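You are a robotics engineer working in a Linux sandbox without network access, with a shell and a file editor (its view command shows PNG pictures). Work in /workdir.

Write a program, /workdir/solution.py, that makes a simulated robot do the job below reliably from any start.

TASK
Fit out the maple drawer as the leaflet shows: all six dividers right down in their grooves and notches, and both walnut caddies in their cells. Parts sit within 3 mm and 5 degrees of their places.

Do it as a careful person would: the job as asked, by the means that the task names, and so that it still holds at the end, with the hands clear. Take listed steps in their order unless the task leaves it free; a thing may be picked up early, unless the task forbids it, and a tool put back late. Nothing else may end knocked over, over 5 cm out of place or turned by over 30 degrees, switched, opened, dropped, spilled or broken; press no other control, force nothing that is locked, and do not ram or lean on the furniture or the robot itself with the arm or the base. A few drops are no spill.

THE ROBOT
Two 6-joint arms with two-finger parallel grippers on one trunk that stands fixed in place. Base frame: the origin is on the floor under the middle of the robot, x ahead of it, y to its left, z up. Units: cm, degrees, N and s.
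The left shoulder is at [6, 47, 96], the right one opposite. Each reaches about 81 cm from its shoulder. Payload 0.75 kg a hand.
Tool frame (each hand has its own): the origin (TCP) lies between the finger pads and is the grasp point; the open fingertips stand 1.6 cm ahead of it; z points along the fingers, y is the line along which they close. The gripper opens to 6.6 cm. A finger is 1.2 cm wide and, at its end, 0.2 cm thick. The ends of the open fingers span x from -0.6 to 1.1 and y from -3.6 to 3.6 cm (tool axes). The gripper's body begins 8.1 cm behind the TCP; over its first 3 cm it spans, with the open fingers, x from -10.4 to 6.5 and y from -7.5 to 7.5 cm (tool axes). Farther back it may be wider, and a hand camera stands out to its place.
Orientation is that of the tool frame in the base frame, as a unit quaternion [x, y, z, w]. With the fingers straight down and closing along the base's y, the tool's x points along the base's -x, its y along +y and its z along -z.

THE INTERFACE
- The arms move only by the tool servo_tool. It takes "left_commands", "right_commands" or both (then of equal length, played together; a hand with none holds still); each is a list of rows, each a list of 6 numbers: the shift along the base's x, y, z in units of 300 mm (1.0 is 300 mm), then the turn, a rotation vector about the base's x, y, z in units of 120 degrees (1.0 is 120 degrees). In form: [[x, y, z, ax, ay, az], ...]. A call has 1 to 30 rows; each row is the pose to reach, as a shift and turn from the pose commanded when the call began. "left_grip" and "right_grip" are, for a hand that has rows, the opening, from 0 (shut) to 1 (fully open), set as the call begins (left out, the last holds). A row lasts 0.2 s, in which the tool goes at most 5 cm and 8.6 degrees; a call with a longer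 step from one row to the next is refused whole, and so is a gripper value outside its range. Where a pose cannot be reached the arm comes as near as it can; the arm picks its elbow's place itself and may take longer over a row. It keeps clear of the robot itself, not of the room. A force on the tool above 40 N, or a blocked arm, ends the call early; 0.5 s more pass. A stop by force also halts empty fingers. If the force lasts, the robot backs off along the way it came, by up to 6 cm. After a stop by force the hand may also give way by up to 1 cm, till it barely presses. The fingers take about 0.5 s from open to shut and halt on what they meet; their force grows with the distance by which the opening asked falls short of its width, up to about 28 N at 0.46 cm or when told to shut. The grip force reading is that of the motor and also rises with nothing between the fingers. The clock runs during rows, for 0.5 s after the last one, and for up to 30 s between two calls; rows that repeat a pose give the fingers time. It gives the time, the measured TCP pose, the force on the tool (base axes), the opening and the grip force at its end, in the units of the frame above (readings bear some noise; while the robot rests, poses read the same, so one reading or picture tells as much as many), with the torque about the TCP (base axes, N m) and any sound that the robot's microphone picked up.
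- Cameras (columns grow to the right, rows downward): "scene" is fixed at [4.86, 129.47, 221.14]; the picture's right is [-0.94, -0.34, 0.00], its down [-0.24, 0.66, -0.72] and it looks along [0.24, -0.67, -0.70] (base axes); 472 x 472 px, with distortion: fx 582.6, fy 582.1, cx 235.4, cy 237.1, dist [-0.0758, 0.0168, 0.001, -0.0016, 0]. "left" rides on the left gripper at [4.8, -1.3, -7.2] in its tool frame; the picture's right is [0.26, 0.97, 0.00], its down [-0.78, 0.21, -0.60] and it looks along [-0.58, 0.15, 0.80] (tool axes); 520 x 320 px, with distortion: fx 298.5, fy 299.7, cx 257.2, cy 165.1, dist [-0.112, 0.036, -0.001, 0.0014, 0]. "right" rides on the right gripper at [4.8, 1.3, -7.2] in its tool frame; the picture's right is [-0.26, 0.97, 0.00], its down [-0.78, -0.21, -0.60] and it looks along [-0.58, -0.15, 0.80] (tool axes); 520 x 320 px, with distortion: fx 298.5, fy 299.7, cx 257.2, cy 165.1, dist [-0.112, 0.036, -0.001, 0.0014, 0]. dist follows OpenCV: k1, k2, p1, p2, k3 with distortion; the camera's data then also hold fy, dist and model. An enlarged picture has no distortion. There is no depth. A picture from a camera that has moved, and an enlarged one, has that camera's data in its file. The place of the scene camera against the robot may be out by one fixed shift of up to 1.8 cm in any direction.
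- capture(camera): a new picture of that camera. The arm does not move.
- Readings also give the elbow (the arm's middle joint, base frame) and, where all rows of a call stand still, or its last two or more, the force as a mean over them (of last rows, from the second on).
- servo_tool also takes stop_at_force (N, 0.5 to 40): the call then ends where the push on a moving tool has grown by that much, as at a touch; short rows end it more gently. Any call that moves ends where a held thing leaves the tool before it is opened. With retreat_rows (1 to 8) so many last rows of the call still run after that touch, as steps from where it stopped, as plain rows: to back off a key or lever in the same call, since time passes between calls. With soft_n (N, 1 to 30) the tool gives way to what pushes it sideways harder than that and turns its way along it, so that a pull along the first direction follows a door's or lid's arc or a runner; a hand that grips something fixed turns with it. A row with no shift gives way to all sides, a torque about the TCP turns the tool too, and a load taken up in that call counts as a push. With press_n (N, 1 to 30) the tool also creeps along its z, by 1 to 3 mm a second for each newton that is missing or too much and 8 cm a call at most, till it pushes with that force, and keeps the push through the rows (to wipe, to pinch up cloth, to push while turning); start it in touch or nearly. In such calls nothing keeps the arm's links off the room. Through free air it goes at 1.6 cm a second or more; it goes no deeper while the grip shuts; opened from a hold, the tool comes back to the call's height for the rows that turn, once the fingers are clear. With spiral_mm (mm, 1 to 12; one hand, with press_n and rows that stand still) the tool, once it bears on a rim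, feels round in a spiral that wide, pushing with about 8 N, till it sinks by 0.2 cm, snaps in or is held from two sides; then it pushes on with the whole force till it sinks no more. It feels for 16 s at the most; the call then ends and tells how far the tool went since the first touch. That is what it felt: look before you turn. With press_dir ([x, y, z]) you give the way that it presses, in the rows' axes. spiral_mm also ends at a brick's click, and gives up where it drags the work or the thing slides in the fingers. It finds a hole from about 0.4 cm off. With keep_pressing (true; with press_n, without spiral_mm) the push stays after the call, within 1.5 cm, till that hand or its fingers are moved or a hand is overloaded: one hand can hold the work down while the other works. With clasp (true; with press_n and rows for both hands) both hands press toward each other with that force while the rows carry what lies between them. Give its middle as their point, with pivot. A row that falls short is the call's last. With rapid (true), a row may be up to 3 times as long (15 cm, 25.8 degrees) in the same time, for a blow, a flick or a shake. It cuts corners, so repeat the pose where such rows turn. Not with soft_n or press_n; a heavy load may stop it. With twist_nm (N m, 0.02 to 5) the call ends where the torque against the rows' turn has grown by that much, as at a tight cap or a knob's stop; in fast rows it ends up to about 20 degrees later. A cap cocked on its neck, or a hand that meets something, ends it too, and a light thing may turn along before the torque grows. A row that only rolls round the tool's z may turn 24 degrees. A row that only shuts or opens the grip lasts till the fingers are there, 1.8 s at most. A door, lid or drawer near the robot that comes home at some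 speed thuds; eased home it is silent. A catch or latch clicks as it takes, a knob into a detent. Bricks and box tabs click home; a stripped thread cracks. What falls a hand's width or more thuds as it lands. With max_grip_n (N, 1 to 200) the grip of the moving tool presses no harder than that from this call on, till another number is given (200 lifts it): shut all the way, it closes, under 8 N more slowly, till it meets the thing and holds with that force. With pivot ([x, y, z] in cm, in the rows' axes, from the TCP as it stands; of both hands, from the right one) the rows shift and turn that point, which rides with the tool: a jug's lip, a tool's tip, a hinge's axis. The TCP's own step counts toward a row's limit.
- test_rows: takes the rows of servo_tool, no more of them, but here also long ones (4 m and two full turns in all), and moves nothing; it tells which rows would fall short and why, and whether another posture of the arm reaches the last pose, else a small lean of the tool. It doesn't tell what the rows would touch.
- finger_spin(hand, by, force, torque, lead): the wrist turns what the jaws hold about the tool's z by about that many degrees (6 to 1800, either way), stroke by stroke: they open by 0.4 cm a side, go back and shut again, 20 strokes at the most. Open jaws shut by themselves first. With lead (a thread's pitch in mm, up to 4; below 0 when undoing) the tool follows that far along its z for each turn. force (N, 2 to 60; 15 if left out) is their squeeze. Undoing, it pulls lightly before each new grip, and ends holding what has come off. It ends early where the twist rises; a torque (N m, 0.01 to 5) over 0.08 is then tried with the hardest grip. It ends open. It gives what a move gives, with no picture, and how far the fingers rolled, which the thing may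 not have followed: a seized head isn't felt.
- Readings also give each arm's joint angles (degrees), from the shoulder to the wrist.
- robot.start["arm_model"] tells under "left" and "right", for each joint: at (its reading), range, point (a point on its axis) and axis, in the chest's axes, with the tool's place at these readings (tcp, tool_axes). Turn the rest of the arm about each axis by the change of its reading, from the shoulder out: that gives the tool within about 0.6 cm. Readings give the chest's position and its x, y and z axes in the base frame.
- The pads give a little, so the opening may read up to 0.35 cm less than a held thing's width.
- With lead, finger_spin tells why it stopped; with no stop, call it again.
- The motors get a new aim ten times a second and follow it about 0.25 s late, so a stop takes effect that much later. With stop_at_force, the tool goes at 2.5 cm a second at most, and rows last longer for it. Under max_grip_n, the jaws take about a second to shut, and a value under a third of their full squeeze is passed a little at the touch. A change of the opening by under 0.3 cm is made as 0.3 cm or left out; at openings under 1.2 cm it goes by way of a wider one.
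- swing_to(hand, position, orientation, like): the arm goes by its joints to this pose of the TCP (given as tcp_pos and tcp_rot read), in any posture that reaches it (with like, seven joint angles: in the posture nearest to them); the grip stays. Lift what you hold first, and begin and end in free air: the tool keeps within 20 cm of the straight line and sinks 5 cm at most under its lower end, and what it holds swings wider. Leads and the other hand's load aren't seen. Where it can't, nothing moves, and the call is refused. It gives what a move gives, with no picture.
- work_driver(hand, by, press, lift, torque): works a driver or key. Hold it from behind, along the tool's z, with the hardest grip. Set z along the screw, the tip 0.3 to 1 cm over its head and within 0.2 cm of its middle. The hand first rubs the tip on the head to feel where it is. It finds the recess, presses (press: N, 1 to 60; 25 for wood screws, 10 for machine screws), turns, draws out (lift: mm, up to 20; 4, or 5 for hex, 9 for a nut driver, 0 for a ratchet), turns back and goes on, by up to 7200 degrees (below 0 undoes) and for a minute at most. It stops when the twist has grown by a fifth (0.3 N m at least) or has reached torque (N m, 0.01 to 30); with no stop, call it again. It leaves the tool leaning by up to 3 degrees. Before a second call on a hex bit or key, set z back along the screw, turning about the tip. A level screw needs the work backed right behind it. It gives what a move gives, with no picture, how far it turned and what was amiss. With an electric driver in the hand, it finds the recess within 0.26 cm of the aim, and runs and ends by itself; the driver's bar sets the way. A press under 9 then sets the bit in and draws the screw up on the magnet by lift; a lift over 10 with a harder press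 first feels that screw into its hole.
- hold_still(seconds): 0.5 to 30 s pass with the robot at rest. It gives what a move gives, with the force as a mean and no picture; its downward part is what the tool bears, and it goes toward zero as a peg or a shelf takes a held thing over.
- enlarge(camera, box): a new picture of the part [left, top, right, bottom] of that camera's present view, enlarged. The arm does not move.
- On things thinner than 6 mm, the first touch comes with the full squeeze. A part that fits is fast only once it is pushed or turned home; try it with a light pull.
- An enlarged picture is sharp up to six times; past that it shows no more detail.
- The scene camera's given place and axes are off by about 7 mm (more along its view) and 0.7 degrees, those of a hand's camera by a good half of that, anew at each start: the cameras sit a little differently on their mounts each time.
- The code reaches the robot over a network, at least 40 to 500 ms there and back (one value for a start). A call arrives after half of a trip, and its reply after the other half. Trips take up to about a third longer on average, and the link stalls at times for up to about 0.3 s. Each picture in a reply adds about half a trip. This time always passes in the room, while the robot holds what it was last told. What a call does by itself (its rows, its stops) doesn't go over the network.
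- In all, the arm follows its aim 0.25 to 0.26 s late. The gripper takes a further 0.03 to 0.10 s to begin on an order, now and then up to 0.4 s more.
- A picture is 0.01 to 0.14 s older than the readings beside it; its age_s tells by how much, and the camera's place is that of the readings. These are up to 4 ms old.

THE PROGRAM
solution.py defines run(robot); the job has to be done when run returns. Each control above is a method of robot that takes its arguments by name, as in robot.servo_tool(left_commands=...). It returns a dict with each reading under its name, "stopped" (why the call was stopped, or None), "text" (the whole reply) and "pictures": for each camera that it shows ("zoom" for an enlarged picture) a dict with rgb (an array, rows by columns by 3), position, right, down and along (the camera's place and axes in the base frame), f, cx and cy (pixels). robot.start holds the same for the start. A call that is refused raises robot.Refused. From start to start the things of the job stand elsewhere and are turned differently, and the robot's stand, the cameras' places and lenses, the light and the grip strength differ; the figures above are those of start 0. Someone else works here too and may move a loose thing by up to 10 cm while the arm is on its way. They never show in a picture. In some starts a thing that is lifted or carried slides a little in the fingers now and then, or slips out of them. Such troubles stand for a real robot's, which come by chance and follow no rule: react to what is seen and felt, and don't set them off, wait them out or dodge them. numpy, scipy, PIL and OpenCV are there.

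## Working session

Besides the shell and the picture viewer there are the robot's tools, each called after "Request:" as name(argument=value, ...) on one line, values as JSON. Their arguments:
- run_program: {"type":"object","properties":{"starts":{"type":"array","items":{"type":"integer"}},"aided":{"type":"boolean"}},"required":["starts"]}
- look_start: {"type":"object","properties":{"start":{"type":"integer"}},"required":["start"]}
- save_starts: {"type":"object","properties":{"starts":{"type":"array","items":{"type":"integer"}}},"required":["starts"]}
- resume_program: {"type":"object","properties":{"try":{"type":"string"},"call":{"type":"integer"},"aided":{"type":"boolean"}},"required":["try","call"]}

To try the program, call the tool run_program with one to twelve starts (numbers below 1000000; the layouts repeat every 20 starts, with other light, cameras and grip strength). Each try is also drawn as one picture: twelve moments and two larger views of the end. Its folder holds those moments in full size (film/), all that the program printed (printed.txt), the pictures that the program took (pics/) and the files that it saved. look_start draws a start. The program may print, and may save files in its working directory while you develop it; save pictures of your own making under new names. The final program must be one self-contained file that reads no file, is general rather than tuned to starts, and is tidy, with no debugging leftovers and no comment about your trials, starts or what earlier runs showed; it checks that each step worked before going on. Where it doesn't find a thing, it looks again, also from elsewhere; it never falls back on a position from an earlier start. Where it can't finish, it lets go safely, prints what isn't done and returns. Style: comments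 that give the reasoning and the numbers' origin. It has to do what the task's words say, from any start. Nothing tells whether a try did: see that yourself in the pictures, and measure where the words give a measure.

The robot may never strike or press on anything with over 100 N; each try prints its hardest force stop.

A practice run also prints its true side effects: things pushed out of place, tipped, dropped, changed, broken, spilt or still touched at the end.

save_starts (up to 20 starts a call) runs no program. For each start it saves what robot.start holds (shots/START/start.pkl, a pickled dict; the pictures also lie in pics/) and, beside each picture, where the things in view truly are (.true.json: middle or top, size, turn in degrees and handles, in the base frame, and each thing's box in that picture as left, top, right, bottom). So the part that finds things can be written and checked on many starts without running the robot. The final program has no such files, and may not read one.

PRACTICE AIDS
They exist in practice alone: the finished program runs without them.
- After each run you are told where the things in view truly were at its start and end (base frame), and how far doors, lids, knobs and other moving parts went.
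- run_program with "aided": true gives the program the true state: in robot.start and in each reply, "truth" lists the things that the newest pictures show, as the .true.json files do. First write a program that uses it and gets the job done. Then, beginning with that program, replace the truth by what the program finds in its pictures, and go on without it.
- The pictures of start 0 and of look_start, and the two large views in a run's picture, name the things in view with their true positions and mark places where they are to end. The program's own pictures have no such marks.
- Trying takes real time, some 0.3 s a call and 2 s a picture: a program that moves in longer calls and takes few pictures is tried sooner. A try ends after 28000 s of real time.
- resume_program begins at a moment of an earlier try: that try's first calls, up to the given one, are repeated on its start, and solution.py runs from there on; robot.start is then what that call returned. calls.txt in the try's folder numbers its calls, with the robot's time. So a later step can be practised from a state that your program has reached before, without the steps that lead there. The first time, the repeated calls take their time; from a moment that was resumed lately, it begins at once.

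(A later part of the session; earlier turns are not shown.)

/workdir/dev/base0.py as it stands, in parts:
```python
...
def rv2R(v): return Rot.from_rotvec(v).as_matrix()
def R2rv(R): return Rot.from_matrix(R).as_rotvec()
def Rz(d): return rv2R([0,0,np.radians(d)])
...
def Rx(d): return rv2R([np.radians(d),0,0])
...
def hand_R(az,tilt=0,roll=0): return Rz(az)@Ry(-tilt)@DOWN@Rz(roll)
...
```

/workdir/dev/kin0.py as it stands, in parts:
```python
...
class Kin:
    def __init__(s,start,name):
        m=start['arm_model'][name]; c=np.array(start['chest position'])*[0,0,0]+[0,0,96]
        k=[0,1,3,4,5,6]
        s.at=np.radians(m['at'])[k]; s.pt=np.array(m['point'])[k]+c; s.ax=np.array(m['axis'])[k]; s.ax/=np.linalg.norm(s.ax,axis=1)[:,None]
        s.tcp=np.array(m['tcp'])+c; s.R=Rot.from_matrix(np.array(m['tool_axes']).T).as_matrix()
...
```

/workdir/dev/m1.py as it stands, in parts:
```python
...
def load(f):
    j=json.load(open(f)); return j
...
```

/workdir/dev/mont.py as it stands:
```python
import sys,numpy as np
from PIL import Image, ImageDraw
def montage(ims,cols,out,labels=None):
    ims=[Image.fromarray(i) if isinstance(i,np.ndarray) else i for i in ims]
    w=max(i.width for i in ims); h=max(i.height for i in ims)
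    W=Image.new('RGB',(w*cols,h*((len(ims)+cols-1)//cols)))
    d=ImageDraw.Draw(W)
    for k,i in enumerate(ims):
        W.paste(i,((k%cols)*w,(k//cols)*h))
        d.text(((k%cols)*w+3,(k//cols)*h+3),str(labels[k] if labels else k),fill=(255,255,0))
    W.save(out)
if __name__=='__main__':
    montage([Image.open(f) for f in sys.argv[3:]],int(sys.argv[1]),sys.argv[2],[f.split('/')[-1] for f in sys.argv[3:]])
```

```bash
cd /workdir/dev; cat > vis0.py <<'E'
from base0 import *
def pose(R=None,p=(0,0,0)):
    T=np.eye(4); T[:3,3]=p
    if R is not None: T[:3,:3]=R
    return T
def inv(T): return pose(T[:3,:3].T,-T[:3,:3].T@T[:3,3])
def apply(T,P): return np.asarray(P)@T[:3,:3].T+T[:3,3]
def nudge(T,d): return pose(rv2R(d[3:])@T[:3,:3],T[:3,3]+d[:3])
def gap(A,B): return np.r_[A[:3,3]-B[:3,3],R2rv(A[:3,:3]@B[:3,:3].T)]

class Shape:
    def __init__(s,kind,solid,cut=()):
        s.kind=kind
        every=np.array(list(solid)+list(cut),float).reshape(-1,3,2)
        g=[np.unique(every[:,a].round(4)) for a in range(3)]
        mid=np.meshgrid(*[(a[1:]+a[:-1])/2 for a in g],indexing='ij')
        full=np.zeros(mid[0].shape,bool)
        for k,b in enumerate(every):
            full[np.all([(mid[a]>b[a,0])&(mid[a]<b[a,1]) for a in range(3)],0)]=k<len(solid)
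        # greedy boxes
        left=full.copy(); boxes=[]
        while left.any():
            lo=np.argwhere(left)[0]; hi=lo+1
            for a in (2,1,0):
                while hi[a]<full.shape[a]:
                    h=hi.copy(); h[a]+=1
                    if not full[lo[0]:h[0],lo[1]:h[1],lo[2]:h[2]].all(): break
                    hi=h
            left[lo[0]:hi[0],lo[1]:hi[1],lo[2]:hi[2]]=False
            boxes.append([[g[a][lo[a]] for a in range(3)],[g[a][hi[a]] for a in range(3)]])
        s.boxes=np.array(boxes)
        edges=[]
        for a in range(3):
            b,c=(a+1)%3,(a+2)%3
            F=np.pad(full.transpose(a,b,c),1).astype(int)
            code=F[:,:-1,:-1]+2*F[:,1:,:-1]+4*F[:,:-1,1:]+8*F[:,1:,1:]
            code[~np.isin(code,(1,2,4,8,7,11,13,14))]=0
            for j,k in np.argwhere(code.any(0)):
                line=code[:,j,k]; cuts=np.flatnonzero(np.diff(line))
                for i0,i1 in zip(cuts[:-1],cuts[1:]):
                    if line[i0+1]:
                        e=np.zeros((2,3)); e[:,b]=g[b][j]; e[:,c]=g[c][k]; e[:,a]=g[a][i0],g[a][i1]
                        edges.append(e)
        s.edges=np.array(edges)

def build(GW=.72,GD=.4,NW=.72,ND=2.6,WALL=1.2):
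    S={}
    h=GW/2; ix,iy=13.5-WALL,16.5-WALL
    cut=[[-ix,ix,-iy,iy,.6,6.4]]
    cut+=[[x-h,x+h,-iy-GD,iy+GD,.6,6.4] for x in (6.1,-4.1)]
    cut+=[[-ix-GD,ix+GD,y-h,y+h,.6,6.4] for y in (-5.1,5.1)]
    cut+=[[-ix-GD,0,y-h,y+h,.6,6.4] for y in (-10.2,10.2)]
    S['drawer']=Shape('maple',[[-13.5,13.5,-16.5,16.5,0,6.4]],cut)
    n=NW/2
    def div(L,xs,top): return Shape('cherry',[[-L/2,L/2,-.3,.3,0,5]],[[x-n,x+n,-.3,.3]+([5-ND,5] if top else [0,ND]) for x in xs])
    S['two']=div(31.3,(-5.1,5.1),1); S['four']=div(31.3,(-10.2,-5.1,5.1,10.2),1)
    S['cross']=div(25.3,(-4.1,6.1),0); S['short']=div(10.1,(3.5,),0)
    S['caddy']=Shape('walnut',[[-4.65,4.65,-2.8,2.8,0,4.8],[-.4,.4,-2.4,2.4,0,5.6]],[[-4.25,-.4,-2.4,2.4,.4,4.8],[.4,4.25,-2.4,2.4,.4,4.8]])
    b=[[-16,16,-44,44,-1.2,0]]
    for y,xs in ((22.5,8.5),(28,8.5),(-22.5,8.5),(-28,8.5),(-33.5,2.5),(-39,2.5)):
        for sx in (-1,1):
            for sy in (-1,1): b.append([sx*xs-.8,sx*xs+.8]+sorted([y+sy*.35,y+sy*1.15])+[0,1.2])
    S['board']=Shape('board',b)
    return S

LOOK={'maple':[(0.,.17),(-.35,.2)],'cherry':[(-.55,.55),(-.9,.68)],'walnut':[(-1.2,.3),(-1.6,.35)],'board':[(-.35,.12),(-.6,.15)]}
class Body:
    def __init__(s,shape,T,fit=True): s.shape,s.T,s.fit=shape,T,fit
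class View:
    def __init__(s,pic):
        rgb=pic['rgb']; s.f,s.c=pic['f'],np.array([pic['cx'],pic['cy']])
        if 'dist' in pic:
            K=np.array([[pic['f'],0,pic['cx']],[0,pic['fy'],pic['cy']],[0,0,1]]); K2=K.copy(); K2[1,1]=K[0,0]
            rgb=cv2.undistort(rgb,K,np.array(pic['dist']),None,K2)
        s.rgb=rgb
        s.T0=pose(Rot.from_matrix(np.array([pic['right'],pic['down'],pic['along']]).T).as_matrix(),pic['position']); s.T=s.T0.copy()
        I=np.log(cv2.GaussianBlur(rgb.astype(np.float32),(0,0),.7)+12)
        Y=I.mean(2); red=I[...,0]-I[...,1]; warm=I[...,0]-I[...,2]
        lin=cv2.GaussianBlur(rgb.astype(np.float32),(0,0),.7)
        s.lin=lin
        dark=(warm<.12)&(Y<np.log(125))
        dark=cv2.morphologyEx(dark.astype(np.uint8),cv2.MORPH_OPEN,np.ones((5,5),np.uint8))
        s.robot=cv2.dilate(dark,np.ones((5,5),np.uint8))
        s.h,s.w=Y.shape
    def project(s,X):
        C=apply(inv(s.T),X); return C[...,:2]/np.maximum(C[...,2:],1e-3)*s.f+s.c,C[...,2]
    def rays(s,u): return np.c_[(u-s.c)/s.f,np.ones(len(u))]@s.T[:3,:3].T

def cast(bodies,o,D):
    best=np.full(len(D),np.inf); who=np.full(len(D),-1); N=np.zeros((len(D),3))
    for k,b in enumerate(bodies):
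        R=b.T[:3,:3]; ol=(o-b.T[:3,3])@R; Dl=D@R; Dl[np.abs(Dl)<1e-9]=1e-9
        t=(b.shape.boxes[:,:,None,:]-ol)/Dl
        near=np.minimum(t[:,0],t[:,1]); t0=near.max(2); t1=np.maximum(t[:,0],t[:,1]).min(2)
        t0[(t0>t1)|(t0<0)]=np.inf
        j=t0.argmin(0); i=np.arange(len(D)); tt=t0[j,i]; m=tt<best
        a=near[j,i].argmax(1)
        best[m]=tt[m]; who[m]=k; N[m]=(R.T[a]*-np.sign(Dl[i,a])[:,None])[m]
    return best,who,N

def samples(v,bodies,px=6):
    P=[];E=[];B=[];ID=[]
    for k,b in enumerate(bodies):
        if not b.fit: continue
        e=b.shape.edges; L=np.linalg.norm(e[:,1]-e[:,0],axis=1)
        n=np.maximum(1,((L-.4)/.12).astype(int)); i=np.repeat(np.arange(len(e)),n)
        j=np.arange(len(i))-np.repeat(np.cumsum(n)-n,n)
        d=(e[:,1]-e[:,0])/L[:,None]
        p=e[i,0]+d[i]*(L[i]/2+(j-(n[i]-1)/2)*.12)[:,None]
        u,z=v.project(apply(b.T,p))
        ok=(z>1.5)&(u>3).all(1)&(u<[v.w-4,v.h-4]).all(1)
        step=np.r_[0,np.linalg.norm(np.diff(u,axis=0),axis=1)]; step[(j==0)|~ok]=px; step=np.minimum(step,px)
        ok&=np.diff(np.floor(np.cumsum(step)/px+1e-6),prepend=-1)>0
        P.append(p[ok]); E.append(d[i[ok]]@b.T[:3,:3].T); B.append(np.full(ok.sum(),k)); ID.append(i[ok])
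    P,E,B,ID=map(np.concatenate,(P,E,B,ID))
    Ts=np.array([b.T for b in bodies]); X=np.einsum('nij,nj->ni',Ts[B,:3,:3],P)+Ts[B,:3,3]
    u,z=v.project(X); o=v.T[:3,3]
    t,_,_=cast(bodies,o,v.rays(u)); ok=t>z-.06
    P,E,B,ID,X,u,z=[a[ok] for a in (P,E,B,ID,X,u,z)]
    tg=v.project(X+E*.01)[0]-u; tg/=np.linalg.norm(tg,axis=1)[:,None]+1e-12
    n=np.c_[-tg[:,1],tg[:,0]]
    table=np.array([LOOK[b.shape.kind] for b in bodies]+[[(-.3,.15)]*2])
    look=[];whos=[]
    for sg in (-1,1):
        t,w,N=cast(bodies,o,v.rays(u+sg*1.3*n)); look.append(table[w,(N[:,2]<.7).astype(int)]); whos.append((t,w,N))
    same=(whos[0][1]==whos[1][1])&((whos[0][2]*whos[1][2]).sum(1)>.9)&(np.abs(whos[0][0]-whos[1][0])<.02*z)
    S=dict(P=P,B=B,ID=ID,X=X,u=u,z=z,n=n,tg=tg,step=look[1]-look[0])
    return {k:a[~same] for k,a in S.items()}

def measure(v,S,reach,K=3):
    s=np.arange(-np.ceil(reach)-2,np.ceil(reach)+2.1,.5)
    G=S['u'][:,None,None]+S['n'][:,None,None]*s[None,:,None,None]+S['tg'][:,None,None]*np.array([-2,0,2.])[None,None,:,None]
    G=G.reshape(len(G),-1,2).astype(np.float32)
    C=cv2.remap(v.lin,G[...,0],G[...,1],cv2.INTER_CUBIC,borderMode=cv2.BORDER_REPLICATE).reshape(len(G),len(s),3,3).mean(2)
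    bad=cv2.remap(v.robot,G[...,0],G[...,1],cv2.INTER_NEAREST,borderValue=1).reshape(len(G),len(s),3).max(2)
    # the step is scaled by one mean colour for each place
    D=(C[:,2:]-C[:,:-2]); bad=bad[:,1:-1]; s=s[1:-1]
    M=cv2.blur(C,(13,1))[:,1:-1]+15
    Dl=D/M; F=np.stack([Dl.mean(2),2*(Dl[...,0]-Dl[...,1])],2)
    e=S['step']*[1,2]; en=np.linalg.norm(e,axis=1)
    known=en>.5
    sc=np.where(known[:,None],np.maximum(0,(F*(e/(en[:,None]+1e-9))[:,None]).sum(2)),np.linalg.norm(F,axis=2))
    a,b,c=sc[:,:-2],sc[:,1:-1],sc[:,2:]
    peak=np.where((b>a)&(b>=c)&(b>.025)&(bad[:,1:-1]==0),b,0)
    j=np.argsort(-peak,1)[:,:K]; i=np.arange(len(G))[:,None]
    st=peak[i,j]
    lin=np.linalg.norm(D,axis=2); a,b,c=lin[:,:-2],lin[:,1:-1],lin[:,2:]
    off=s[1:-1][j]+np.clip(.25*(a-c)[i,j]/np.minimum((a-2*b+c)[i,j],-1e-6),-.75,.75)
    S['off'],S['st'],S['hid']=off,st,bad[:,len(s)//2]>0
    return S

def jac(v,X,n):
    C=apply(inv(v.T),X); z=C[:,2]
    g=np.c_[n,-(n*C[:,:2]).sum(1)/z]*(v.f/z)[:,None]
    return g@v.T[:3,:3].T

def fit_cam(v,bodies,sig,sched=(12,6,3,2)):
    T0=v.T.copy()
    for reach in sched:
        S=measure(v,samples(v,bodies),reach)
        for it in range(8):
            sc=max(.6,reach*.5*.75**it)
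            u,_=v.project(S['X']); r=S['off']-((u-S['u'])*S['n']).sum(1)[:,None]
            w=np.minimum(S['st']/.12,1)*np.exp(-.5*(r/(sc*1.5))**2); w=w/(w.sum(1,keepdims=True)+.15)
            W=w.sum(1); rr=(w*r).sum(1)/(W+1e-9)
            g=jac(v,S['X'],S['n']); J=-np.c_[g,np.cross(S['X']-v.T[:3,3],g)]
            H=(J.T*W)@J/sc**2/4+np.diag(1/np.array(sig)**2); b=(J.T*W)@rr/sc**2/4-gap(v.T,T0)/np.array(sig)**2
            v.T=nudge(v.T,np.linalg.solve(H,b))
    S['r'],S['W']=rr,W
    return S,np.linalg.inv(H),(W[~S['hid']].mean(),(~S['hid']).sum())

def coarse(v,bodies,rng=40,rolls=(-4,-2,0,2,4),keep=4):
    I=np.log(v.lin+15); Y=I.mean(2); Rd=2*(I[...,0]-I[...,1])
    gr=[[cv2.Sobel(a,cv2.CV_32F,1,0)/8,cv2.Sobel(a,cv2.CV_32F,0,1)/8] for a in (Y,Rd)]
    S=samples(v,bodies,9); out=[]
    ang=np.arctan2(S['n'][:,1],S['n'][:,0]); e=S['step']*[1,2]; en=np.linalg.norm(e,axis=1); known=en>.5
    flip=known&(e[:,0]>0); ang=ang+np.pi*flip
    red=known&(np.abs(e[:,1])>.5)
    typ=np.where(red,2,known*1); bins=np.round(ang/(np.pi/8)).astype(int)%16
    maps={}; pad=rng+40
    for t,b in set(zip(typ,bins)):
        c,s_=np.cos(b*np.pi/8),np.sin(b*np.pi/8)
        dY=gr[0][0]*c+gr[0][1]*s_; dR=gr[1][0]*c+gr[1][1]*s_
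        tY=-gr[0][0]*s_+gr[0][1]*c; tR=-gr[1][0]*s_+gr[1][1]*c
        m=[np.abs(dY)-np.abs(tY),-dY-np.abs(tY),dR-np.abs(tR)][t]
        m=np.clip(m/.08,0,1); m[v.robot>0]=0
        m=cv2.GaussianBlur(cv2.dilate(m,np.ones((5,5),np.uint8)),(0,0),1.5); m[v.robot>0]=.2
        maps[t,b]=np.pad(m,pad,constant_values=.2)
    for roll in rolls:
        c,s_=np.cos(np.radians(roll)),np.sin(np.radians(roll))
        U=np.round((S['u']-v.c)@np.array([[c,s_],[-s_,c]])+v.c).astype(int)+pad
        acc=np.zeros((rng+1,rng+1),np.float32)
        for (x,y),t,b in zip(U,typ,bins):
            m=maps[t,b][y-rng:y+rng+1:2,x-rng:x+rng+1:2]
            if m.shape==acc.shape: acc+=m
        for y,x in np.argwhere(acc==cv2.dilate(acc,np.ones((7,7),np.uint8))):
            dx,dy=2*x-rng,2*y-rng
            R=rv2R([dy/v.f*.9,-dx/v.f*.85,0])@Rz(-roll)
            out.append((acc[y,x]/len(U),v.T@pose(R)))
    out.sort(key=lambda a:-a[0]); return out[:keep]

def draw(v,S,sc=2):
    im=cv2.resize(v.rgb,None,fx=sc,fy=sc,interpolation=cv2.INTER_CUBIC)
    u,_=v.project(S['X'])
    for p,W,h in zip(u,S['W'],S['hid']):
        cv2.circle(im,tuple(np.round((p+.5)*sc-.5).astype(int)),1,(0,0,255) if h else (0,255,0) if W>.4 else (255,0,0),-1)
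    return im
def truth_bodies(S,things,caddies=True):
    B=[]
    for t in things:
        nm={'four-notch divider':'four','long two-notch divider':'two','cross divider':'cross','short divider':'short','walnut caddy':'caddy','maple drawer':'drawer','drawer kit board':'board'}.get(t['name'])
        if not nm or (nm=='caddy' and not caddies): continue
        yaw=t['yaw']+(90 if nm in('drawer','board') else 0)
        B.append(Body(S[nm],pose(Rz(yaw),t['centre'][:2]+[75.2]),nm not in('board','caddy'))); B[-1].name=nm
    return B
E
cat > t1.py <<'E'
from vis0 import *
import json
from mont import montage
np.set_printoptions(precision=2,suppress=True,linewidth=200)
D=pickle.load(open('../runs/004_start3/log.pkl','rb'))
Sh=build(); B=truth_bodies(Sh,json.load(open('../shots/3/pics/000_scene.true.json'))['things'])
print({k:(len(s.boxes),len(s.edges)) for k,s in Sh.items()})
P=[l for l in D['log'] if l['kind']=='pic'][1::2]
ims=[]
for l in P:
    t=time.time()
    v=View(l['pic']); res=[]
    for s,T in coarse(v,B):
        v.T=T; S,C,q=fit_cam(v,B,[1,1,1,.05,.05,.05],(8,4,2)); res.append((q[0],v.T.copy(),S,C,q,s))
    res.sort(key=lambda a:-a[0]); _,v.T,S,C,q,s=res[0]
    h=l['hand']; Tt=pose(Rot.from_quat(l['r'][h+'_tcp_rot']).as_matrix(),l['r'][h+'_tcp_pos'])
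    g=gap(v.T@inv(v.T0)@Tt,Tt)
    print(h,Tt[:3,3],'tcp err',g[:3],np.degrees(g[3:]),'tool',np.degrees(g[3:])@Tt[:3,:3],'q %.2f %d'%q,'rms %.2f'%np.sqrt((S['W']*S['r']**2).sum()/S['W'].sum()),[round(a[0],2) for a in res],np.sqrt(np.diag(C))[:3],round(time.time()-t,1))
    ims.append(draw(v,S,1.5))
montage(ims[:6],2,'../pics/a.png'); montage(ims[11:17],2,'../pics/b.png')
E
python3 t1.py
```

```text
{'drawer': (21, 144), 'two': (4, 36), 'four': (6, 60), 'cross': (4, 36), 'short': (3, 24), 'caddy': (6, 44), 'board': (25, 300)}
left [ 33.13   8.29 100.16] tcp err [ 0.36 -0.29 -0.23] [ 3.4  -2.25 -0.35] tool [-4.    0.77  0.3 ] q 0.77 569 rms 0.40 [np.float64(0.77), np.float64(0.77), np.float64(0.77), np.float64(0.76)] [0.06 0.04 0.05] 0.7
left [33.34  5.16 92.54] tcp err [ 0.29 -0.23 -0.26] [ 3.3  -2.29 -0.88] tool [-3.95  0.73  0.87] q 0.76 537 rms 0.46 [np.float64(0.76), np.float64(0.76), np.float64(0.75), np.float64(0.75)] [0.03 0.04 0.04] 0.6
left [35.56  5.11 88.04] tcp err [ 0.66 -0.28 -0.21] [ 3.14 -1.87 -1.06] tool [-3.16 -1.84  1.04] q 0.61 566 rms 0.41 [np.float64(0.61), np.float64(0.61), np.float64(0.61), np.float64(0.61)] [0.04 0.03 0.04] 0.5
left [39.67 11.9  87.47] tcp err [-0.23  0.1  -0.33] [ 3.4  -1.59 -1.61] tool [-1.31  3.48  1.7 ] q 0.62 690 rms 0.42 [np.float64(0.62), np.float64(0.62), np.float64(0.45), np.float64(0.34)] [0.04 0.01 0.02] 0.6
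left [37.82  2.38 88.07] tcp err [ 0.1   0.38 -0.21] [ 3.19 -2.52 -0.78] tool [0.42 4.08 0.59] q 0.68 375 rms 0.53 [np.float64(0.68), np.float64(0.68), np.float64(0.66), np.float64(0.36)] [0.05 0.07 0.04] 0.4
left [33.7  19.82 91.93] tcp err [ 0.61 -0.17 -0.17] [ 3.48 -1.39 -1.49] tool [-3.5  -1.34  1.48] q 0.68 474 rms 0.44 [np.float64(0.68), np.float64(0.68), np.float64(0.68), np.float64(0.59)] [0.06 0.04 0.04] 0.4
left [40.44 29.81 88.29] tcp err [-0.7   0.04 -0.28] [ 3.2  -0.14 -2.16] tool [0.61 3.28 1.94] q 0.70 967 rms 0.46 [np.float64(0.7), np.float64(0.69), np.float64(0.69), np.float64(0.69)] [0.03 0.01 0.02] 0.7
left [40.53 33.29 89.57] tcp err [-0.32  0.13  0.06] [ 3.76 -0.56 -1.73] tool [-0.56  3.85  1.52] q 0.63 613 rms 0.38 [np.float64(0.63), np.float64(0.63), np.float64(0.63), np.float64(0.63)] [0.05 0.03 0.05] 0.5
left [29.97 35.82 90.28] tcp err [ 0.28  0.01 -0.06] [ 3.72  0.28 -2.34] tool [-4.36  0.33  0.54] q 0.44 142 rms 0.36 [np.float64(0.44), np.float64(0.44), np.float64(0.43), np.float64(0.43)] [0.24 0.07 0.13] 0.3
left [49.9  37.87 88.23] tcp err [ 0.03 -0.32  0.1 ] [ 4.21 -0.27 -0.88] tool [-4.18 -0.29 -1.01] q 0.72 71 rms 0.37 [np.float64(0.72), np.float64(0.72), np.float64(0.71), np.float64(0.52)] [0.38 0.17 0.1 ] 0.2
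left [44.91 36.18 85.74] tcp err [ 0.47 -0.45  0.13] [ 3.58  1.15 -2.99] tool [-3.05  1.19  3.52] q 0.39 148 rms 0.34 [np.float64(0.39), np.float64(0.38), np.float64(0.38), np.float64(0.38)] [0.28 0.11 0.16] 0.2
right [ 32.98 -11.95  99.93] tcp err [-0.49  1.13 -0.04] [ 3.47 -0.63  0.38] tool [-2.04 -2.87 -0.43] q 0.72 594 rms 0.42 [np.float64(0.72), np.float64(0.72), np.float64(0.72), np.float64(0.72)] [0.06 0.04 0.05] 0.6
right [33.12 -8.07 92.5 ] tcp err [-0.5   1.22  0.03] [ 3.36 -0.4   0.07] tool [-2.09 -2.67 -0.1 ] q 0.62 648 rms 0.45 [np.float64(0.62), np.float64(0.62), np.float64(0.61), np.float64(0.4)] [0.03 0.04 0.04] 0.6
right [ 39.79 -14.02  87.82] tcp err [-0.34  0.8   0.11] [ 2.96 -1.71 -0.59] tool [ 1.77 -2.98  0.19] q 0.67 664 rms 0.52 [np.float64(0.67), np.float64(0.67), np.float64(0.63), np.float64(0.48)] [0.04 0.01 0.02] 0.6
right [37.75 -6.34 87.99] tcp err [-0.63  0.72 -0.07] [ 3.47 -0.76  0.18] tool [ 2.97 -1.93 -0.29] q 0.67 480 rms 0.54 [np.float64(0.67), np.float64(0.61), np.float64(0.59), np.float64(0.5)] [0.05 0.04 0.03] 0.5
right [ 40.65 -43.75  85.78] tcp err [-0.12 -0.24 -0.21] [-0.23 -3.22 -1.73] tool [3.65 0.2  0.16] q 0.75 686 rms 0.48 [np.float64(0.75), np.float64(0.75), np.float64(0.75), np.float64(0.74)] [0.02 0.02 0.02] 0.7
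right [ 40.34 -34.37  87.51] tcp err [-0.13  0.23 -0.05] [ 1.28 -3.16 -1.16] tool [ 3.35 -1.32  0.21] q 0.73 852 rms 0.39 [np.float64(0.73), np.float64(0.73), np.float64(0.73), np.float64(0.73)] [0.03 0.01 0.02] 0.7
right [ 33.61 -32.34  91.76] tcp err [ 0.    0.95 -0.17] [ 2.59 -2.16 -0.25] tool [-2.6  -2.16  0.21] q 0.66 489 rms 0.54 [np.float64(0.66), np.float64(0.66), np.float64(0.66), np.float64(0.66)] [0.08 0.04 0.04] 0.5
right [ 40.6  -20.28  87.94] tcp err [-0.45  0.77 -0.12] [ 3.1  -1.64 -0.11] tool [ 1.6  -3.13  0.01] q 0.56 682 rms 0.54 [np.float64(0.56), np.float64(0.49), np.float64(0.43), np.float64(0.41)] [0.05 0.01 0.02] 0.6/workdir/dev/vis0.py:126: RuntimeWarning: invalid value encountered in subtract
  same=(whos[0][1]==whos[1][1])&((whos[0][2]*whos[1][2]).sum(1)>.9)&(np.abs(whos[0][0]-whos[1][0])<.02*z)
```

View /workdir/pics/a.png

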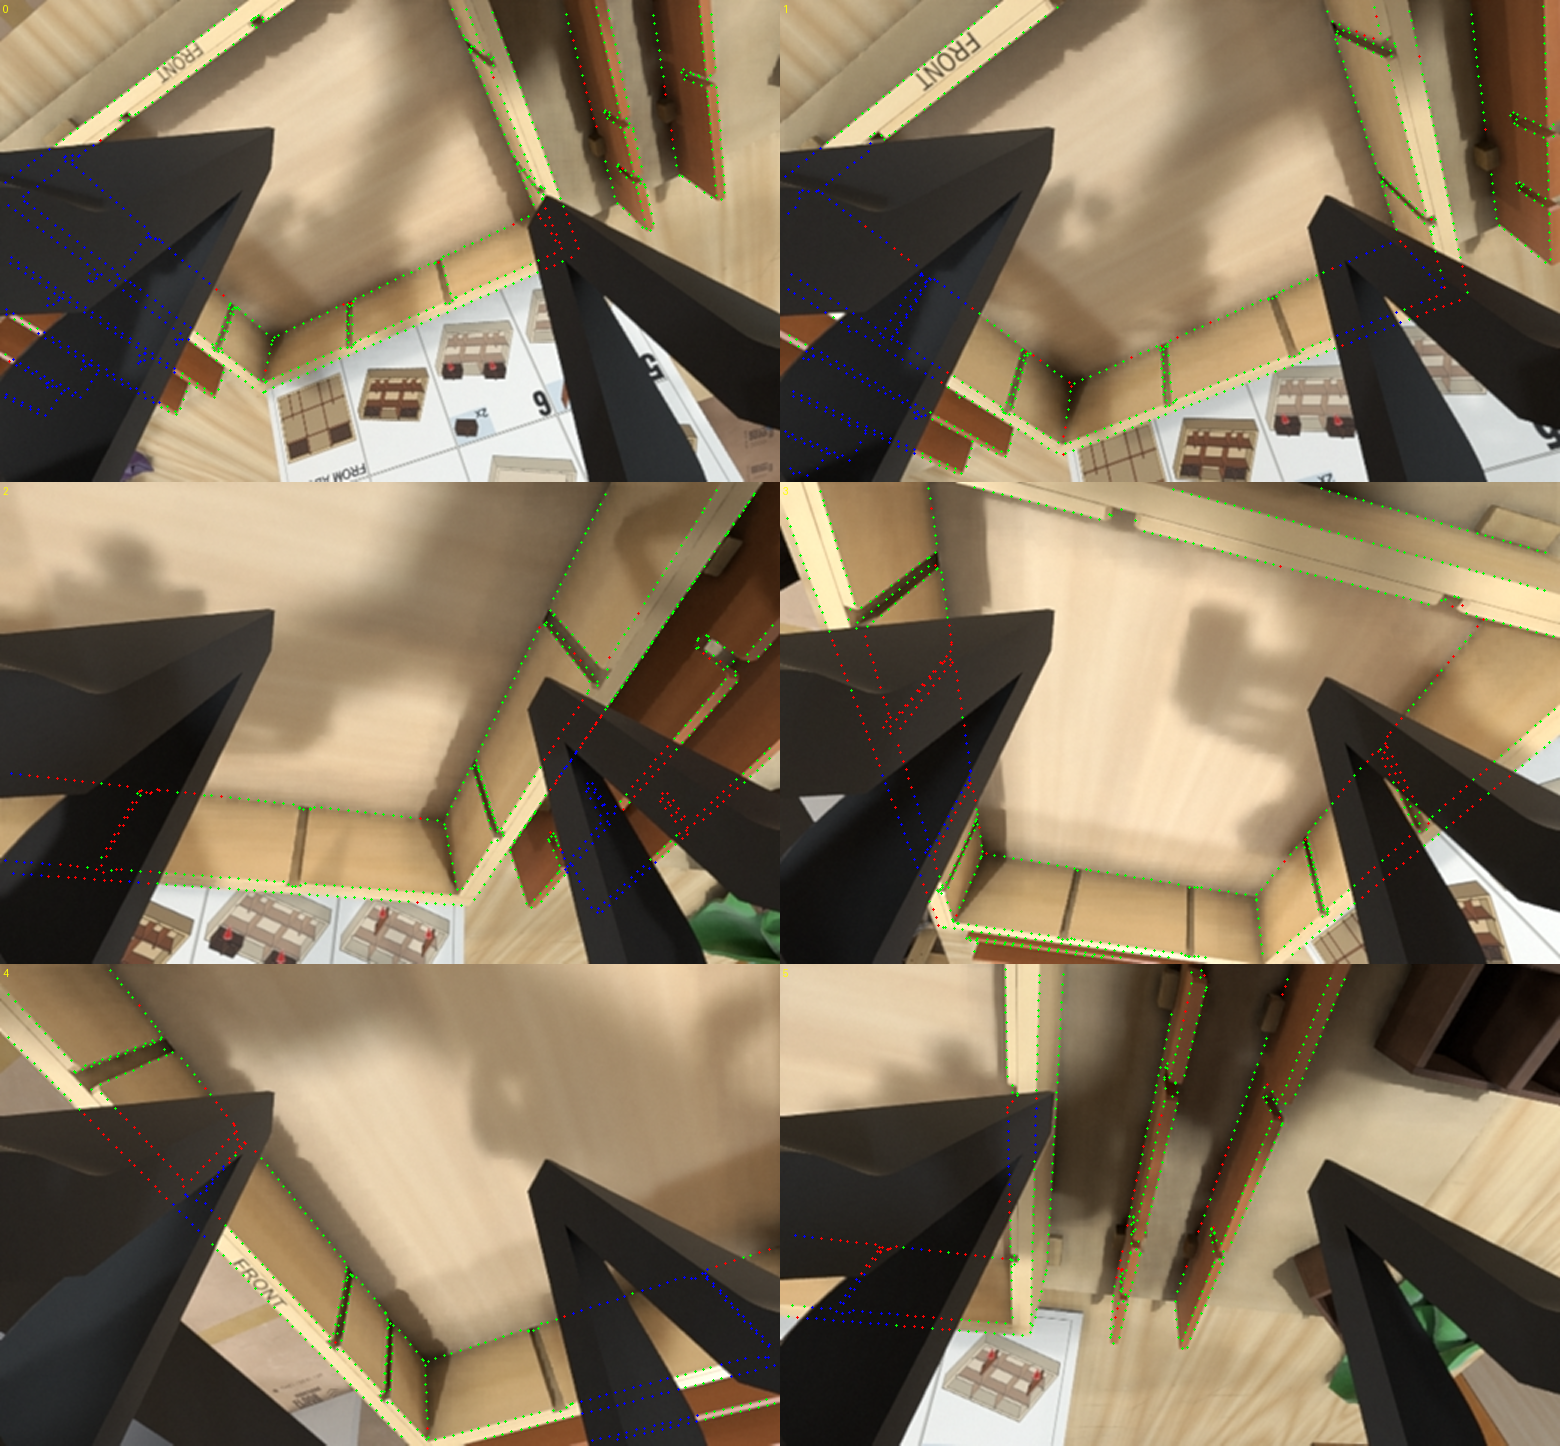

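```bash
cd /workdir/dev; cat > kin1.py <<'E'
from vis0 import *
K6=[0,1,3,4,5,6]
def rot(axis,a):
    c,s=np.cos(a),np.sin(a); i,j=(axis+1)%3,(axis+2)%3
    R=np.eye(3); R[i,i]=R[j,j]=c; R[j,i]=s; R[i,j]=-s
    return R
R0=np.array([[0,0,1.],[0,1,0],[-1,0,0]])
class Kin:
    def __init__(s,start,name):
        m=start['arm_model'][name]; P=np.array(m['point'])
        s.S=P[1]+np.round(start['chest position'],1); s.sg=np.sign(m['axis'][0][2])
        s.L=[np.linalg.norm(a) for a in (P[3]-P[1],P[5]-P[3],m['tcp']-P[5])]
        az=s.sg*np.radians(m['at'][0]); e=rot(2,-az)@(P[3]-P[1])
        s.off=np.arctan2(e[0],e[2])-np.radians(m['at'][1])
        s.lim=np.radians(m['range'])[K6]
    def fk(s,q,full=False):
        A=rot(2,s.sg*q[0]); B=A@rot(1,q[1]+q[2]-np.pi/2); C=B@rot(0,s.sg*q[3])@rot(1,q[4]); R=C@rot(0,s.sg*q[5])@R0
        E=s.S+A@rot(1,q[1]+s.off)[:,2]*s.L[0]; W=E+B[:,0]*s.L[1]; p=W+C[:,0]*s.L[2]
        if not full: return pose(R,p)
        ax=np.array([[0,0,s.sg],A[:,1],A[:,1],s.sg*B[:,0],C[:,1],s.sg*C[:,0]]); pt=np.array([s.S,s.S,E,W,W,W])
        return pose(R,p),np.r_[np.cross(ax,p-pt).T,ax.T],ax,pt
    def ik(s,T):
        d=T[:3,3]-T[:3,2]*s.L[2]-s.S; r=np.linalg.norm(d); a,b=s.L[:2]
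        if r>a+b-.3 or r<12: return None
        az=np.arctan2(d[1],d[0]); up=np.arctan2(np.hypot(*d[:2]),d[2])-np.arccos((a*a+r*r-b*b)/(2*a*r))
        bend=np.arccos((r*r-a*a-b*b)/(2*a*b))
        M=(rot(2,az)@rot(1,up+bend-np.pi/2)).T@T[:3,:3]@R0.T
        q=np.array([s.sg*az,up-s.off,bend+s.off,s.sg*np.arctan2(M[1,0],-M[2,0]),np.arccos(np.clip(M[0,0],-1,1)),s.sg*np.arctan2(M[0,1],M[0,2])])
        return q if ((q>s.lim[:,0]+.05)&(q<s.lim[:,1]-.05)).all() else None
    def joints(s,r,name):
        q=np.radians(r[name+'_joint angles'])[K6]
        T=pose(Rot.from_quat(r[name+'_tcp_rot']).as_matrix(),r[name+'_tcp_pos'])
        F,J,ax,pt=s.fk(q,True); w=np.r_[[1/.015]*3,[1/.001]*3]
        Je=np.zeros((3,6)); Je[:,:2]=np.cross(ax[:2],pt[2]-s.S).T
        A=np.r_[J*w[:,None],Je/.015,np.eye(6)/.0006]; b=np.r_[gap(T,F)*w,(r[name+'_elbow']-pt[2])/.015,np.zeros(6)]
        return q+np.linalg.lstsq(A,b,rcond=None)[0]
def mount(start,name):
    p=start['pictures'][name]
    T=pose(Rot.from_quat(start[name+'_tcp_rot']).as_matrix(),start[name+'_tcp_pos'])
    return inv(T)@pose(Rot.from_matrix(np.array([p['right'],p['down'],p['along']]).T).as_matrix(),p['position'])
class Arm:
    def __init__(s,robot,name,log):
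        s.robot,s.name,s.log=robot,name,log; s.k=Kin(robot.start,name); s.read(robot.start); s.M=mount(robot.start,name)
        s.sync(s.q)
    def read(s,r): s.q=s.k.joints(r,s.name); s.r=r
    def sync(s,q):
        T=s.k.fk(q); s.qc=q.copy()
        s.read(s.robot.swing_to(hand=s.name,position=T[:3,3].tolist(),orientation=Rot.from_matrix(T[:3,:3]).as_quat().tolist()))
    def goq(s,q,hold=0,step=4,astep=8,**kw):
        n=1
        while True:
            Q=[s.qc+(q-s.qc)*k/n for k in range(n+1)]; T=[s.k.fk(a) for a in Q]
            g=np.array([gap(b,a) for a,b in zip(T,T[1:])])
            if np.linalg.norm(g[:,:3],axis=1).max()<step and np.degrees(np.linalg.norm(g[:,3:],axis=1).max())<astep: break
            n+=1
        Q=Q[1:]+[Q[-1]]*hold
        while Q:
            T0=s.k.fk(s.qc); part,Q=Q[:14],Q[14:]
            rows=[(gap(s.k.fk(a),T0)/([30]*3+[np.radians(120)]*3)).tolist() for a in part]
            r=s.robot.servo_tool(**{s.name+'_commands':rows},**kw); s.qc=part[-1]; s.read(r)
            s.log.append(dict(kind='move',hand=s.name,qc=s.qc.copy(),q=s.q.copy(),r={k:v for k,v in r.items() if k not in('pictures','truth')}))
            if r['stopped']: print('STOP',r['stopped'])
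        return r
    def snap(s,box=(0,0,520,320),tag=''):
        r=s.robot.enlarge(camera=s.name,box=list(box))
        s.log.append(dict(kind='pic',hand=s.name,tag=tag,qc=s.qc.copy(),q=s.q.copy(),r=s.r,pic=r['pictures']['zoom'],truth=r.get('truth')))
        return r
E
cat > e3.py <<'E'
def run(robot):
    log=[]; A={n:Arm(robot,n,log) for n in('left','right')}
    K=np.array([t for t in robot.start['truth'] if t['name']=='maple drawer'][0]['centre'])
    rng=np.random.default_rng(int(K[0]+K[1]+100))
    for n,o,sg in (('left','right',1),('right','left',-1)):
        a=A[n]; b=A[o]
        b.goq(b.k.ik(pose(hand_R(0),[28,-sg*50,105])))
        for i in range(16):
            while True:
                p=K+[rng.uniform(-20,5),sg*rng.uniform(-8,28),rng.uniform(12,24)]
                T=pose(hand_R(rng.uniform(-180,180),rng.uniform(-10,35))@Rx(rng.uniform(-10,10)),p); q=a.k.ik(T)
                if q is None or q[4]<.4 or abs(q[3])>1.3 or abs(q[5])>2.4 or q[2]<.6: continue
                C=T@a.M; c=apply(inv(C),K)
                if c[2]<0 or np.abs(c[:2]/c[2]).max()>.3: continue
                path=[a.k.fk(a.qc+(q-a.qc)*t)[:3,3] for t in np.linspace(0,1,10)]
                if min(x[2] for x in path)<89 or max(x[0] for x in path)>K[0]+7: continue
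                break
            a.goq(q,hold=1); a.snap()
            if i%4==0:
                a.goq(q+np.radians(2.5),hold=1); a.goq(q+np.radians(.0),hold=1); a.snap(tag='minus')
                a.goq(q-np.radians(2.5),hold=1); a.goq(q+np.radians(.0),hold=1); a.snap(tag='plus')
    pickle.dump(dict(log=log,start=robot.start),open('log.pkl','wb'))
E
cat base0.py <(tail -n +2 vis0.py) <(tail -n +2 kin1.py) e3.py > ../solution.py
python3 -c "
from kin1 import *
np.set_printoptions(precision=3,suppress=True,linewidth=200)
for s in (0,3):
  st=pickle.load(open(f'../shots/{s}/start.pkl','rb'))
  for n in ('left','right'):
    k=Kin(st,n); q=k.joints(st,n); print(k.L,np.degrees(k.off),np.degrees(q),st[n+'_joint angles'],k.fk(q)[:3,3],st[n+'_tcp_pos'],np.degrees(k.ik(k.fk(q))-q)); print(mount(st,n))
"
```

```text
[np.float64(30.582377278426215), np.float64(29.99700485048466), np.float64(19.967663859350196)] 11.225159360373716 [-41.269   2.625  98.888   0.005  80.081 -41.084] [-41.3, 2.6, 0.0, 98.9, 0.0, 80.1, -41.1] [33.179 70.849 99.746] [33.2, 70.85, 99.74] [-0.  0.  0. -0.  0. -0.]
[[ 0.255 -0.775 -0.578  4.885]
 [ 0.967  0.204  0.153 -1.262]
 [-0.    -0.598  0.801 -7.223]
 [ 0.     0.     0.     1.   ]]
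[np.float64(30.58550800624374), np.float64(29.999534996396196), np.float64(19.974278460059576)] 11.227517136575992 [60.114 13.351 70.041  0.07  97.797 59.795] [60.1, 13.4, 0.0, 70.0, 0.1, 97.8, 59.8] [ 26.961 -10.48  107.296] [26.96, -10.48, 107.28] [ 0.  0.  0. -0. -0.  0.]
[[-0.257 -0.775 -0.577  4.835]
 [ 0.966 -0.207 -0.152  1.328]
 [-0.001 -0.596  0.803 -7.277]
 [ 0.     0.     0.     1.   ]]
[np.float64(30.587163974451766), np.float64(30.000839988240326), np.float64(19.975207132843455)] 11.218291757456221 [52.297 19.548 79.285  0.005 82.496 52.091] [52.3, 19.5, 0.0, 79.3, 0.0, 82.5, 52.1] [33.414 11.531 97.706] [33.41, 11.53, 97.71] [ 0. -0.  0. -0.  0.  0.]
[[ 0.255 -0.777 -0.576  4.836]
 [ 0.967  0.205  0.153 -1.318]
 [-0.001 -0.596  0.803 -7.238]
 [ 0.     0.     0.     1.   ]]
[np.float64(30.58957992519675), np.float64(29.99598806507297), np.float64(19.97455130910329)] 11.236343886212488 [40.897  8.554 86.093 -0.008 86.587 40.618] [40.9, 8.6, 0.0, 86.1, 0.0, 86.6, 40.6] [ 36.104 -20.929 102.382] [36.11, -20.93, 102.38] [-0. -0.  0. -0.  0. -0.]
[[-0.258 -0.776 -0.575  4.851]
 [ 0.966 -0.207 -0.153  1.237]
 [-0.    -0.595  0.803 -7.251]
 [ 0.     0.     0.     1.   ]]
```

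Request:
run_program(starts=[3,6,12], aided=true)

```text
start 3: the program ran to its end; ended at 146 s after 121 calls; force stops 0; side effects: none; picture: runs/006_start3/film.png
truly, at the start (base frame, cm): four-notch divider middle [41.5, 21.0, 77.7], turned 0.0 degrees; long two-notch divider middle [41.5, 26.5, 77.7], turned 0.0 degrees; cross divider middle [41.5, -24.0, 77.7], turned 0.0 degrees; short divider middle [41.5, -35.0, 77.7], turned 0.0 degrees; walnut caddy middle [30.7, 36.8, 78.0], turned -89.0 degrees; cross divider middle [41.5, -29.5, 77.7], turned 0.0 degrees; short divider middle [41.5, -40.5, 77.7], turned 0.0 degrees; walnut caddy middle [51.2, 39.7, 78.0], turned 47.0 degrees; maple drawer middle [41.5, -1.5, 78.4], turned -90.0 degrees; drawer kit board middle [41.5, -1.5, 75.2], turned -90.0 degrees; drawer leaflet middle [70.4, -2.8, 87.3], turned -91.0 degrees
truly, at the end (base frame, cm): four-notch divider middle [41.5, 21.0, 77.7], turned 0.0 degrees; long two-notch divider middle [41.5, 26.5, 77.7], turned 0.0 degrees; cross divider middle [41.5, -24.0, 77.7], turned 0.0 degrees; short divider middle [41.5, -35.0, 77.7], turned 0.0 degrees; walnut caddy middle [30.7, 36.8, 78.0], turned -89.0 degrees; cross divider middle [41.5, -29.5, 77.7], turned 0.0 degrees; short divider middle [41.5, -40.5, 77.7], turned 0.0 degrees; walnut caddy middle [51.2, 39.7, 78.0], turned 47.0 degrees; maple drawer middle [41.5, -1.5, 78.4], turned -90.0 degrees; drawer kit board middle [41.5, -1.5, 75.2], turned -90.0 degrees; polishing cloth middle [59.9, 52.5, 76.6], its own corners [[65.7, 60.1, 74.4], [61.5, 50.5, 74.2], [50.4, 59.9, 74.4], [70.0, 47.7, 75.1]], 21% lying open; drawer leaflet middle [70.4, -2.8, 87.3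], turned -91.0 degrees

start 6: the program ran to its end; ended at 131 s after 121 calls; force stops 0; side effects: none; picture: runs/006_start6/film.png
truly, at the start (base frame, cm): four-notch divider middle [36.5, 36.0, 77.7], turned 0.0 degrees; long two-notch divider middle [36.5, 41.5, 77.7], turned 0.0 degrees; cross divider middle [36.5, -9.0, 77.7], turned 0.0 degrees; short divider middle [36.5, -20.0, 77.7], turned 0.0 degrees; walnut caddy middle [30.1, 49.4, 78.0], turned 45.0 degrees; cross divider middle [36.5, -14.5, 77.7], turned 0.0 degrees; short divider middle [36.5, -25.5, 77.7], turned 0.0 degrees; walnut caddy middle [44.2, 54.5, 78.0], turned -80.0 degrees; maple drawer middle [36.5, 13.5, 78.4], turned -90.0 degrees; drawer kit board middle [36.5, 13.5, 75.2], turned -90.0 degrees; drawer leaflet middle [68.9, 8.3, 87.3], turned -97.0 degrees
truly, at the end (base frame, cm): four-notch divider middle [36.5, 36.0, 77.7], turned 0.0 degrees; long two-notch divider middle [36.5, 41.5, 77.7], turned 0.0 degrees; cross divider middle [36.5, -9.0, 77.7], turned 0.0 degrees; short divider middle [36.5, -20.0, 77.7], turned 0.0 degrees; walnut caddy middle [30.1, 49.4, 78.0], turned 45.0 degrees; cross divider middle [36.5, -14.5, 77.7], turned 0.0 degrees; walnut caddy middle [44.2, 54.5, 78.0], turned -80.0 degrees; maple drawer middle [36.5, 13.5, 78.4], turned -90.0 degrees; drawer kit board middle [36.5, 13.5, 75.2], turned -90.0 degrees; drawer leaflet middle [68.9, 8.3, 87.3], turned -97.0 degrees; polishing cloth middle [54.9, 67.5, 76.6], its own corners [[60.7, 75.1, 74.4], [56.5, 65.5, 74.2], [45.4, 74.9, 74.4], [65.0, 62.7, 75.1]], 21% lying open

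start 12: the program ran to its end; ended at 151 s after 119 calls; force stops 0; side effects: none; picture: runs/006_start12/film.png
truly, at the start (base frame, cm): four-notch divider middle [51.5, 21.0, 77.7], turned 0.0 degrees; long two-notch divider middle [51.5, 26.5, 77.7], turned 0.0 degrees; cross divider middle [51.5, -24.0, 77.7], turned 0.0 degrees; short divider middle [51.5, -35.0, 77.7], turned 0.0 degrees; walnut caddy middle [46.9, 44.1, 77.7], turned 120.0 degrees; cross divider middle [51.5, -29.5, 77.7], turned 0.0 degrees; short divider middle [51.5, -40.5, 77.7], turned 0.0 degrees; walnut caddy middle [58.2, 39.0, 78.0], turned -34.0 degrees; maple drawer middle [51.5, -1.5, 78.4], turned -90.0 degrees; drawer kit board middle [51.5, -1.5, 75.2], turned -90.0 degrees
truly, at the end (base frame, cm): four-notch divider middle [51.5, 21.0, 77.7], turned 0.0 degrees; long two-notch divider middle [51.5, 26.5, 77.7], turned 0.0 degrees; cross divider middle [51.5, -24.0, 77.7], turned 0.0 degrees; short divider middle [51.5, -35.0, 77.7], turned 0.0 degrees; walnut caddy middle [46.9, 44.1, 77.7], turned 120.0 degrees; cross divider middle [51.5, -29.5, 77.7], turned 0.0 degrees; short divider middle [51.5, -40.5, 77.7], turned 0.0 degrees; walnut caddy middle [58.2, 39.0, 78.0], turned -34.0 degrees; maple drawer middle [51.5, -1.5, 78.4], turned -90.0 degrees; drawer kit board middle [51.5, -1.5, 75.2], turned -90.0 degrees
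```

```bash
ls /workdir/runs
```

```text
002_start1
003_start0
004_start3
005_start3
006_start12
006_start3
006_start6
```

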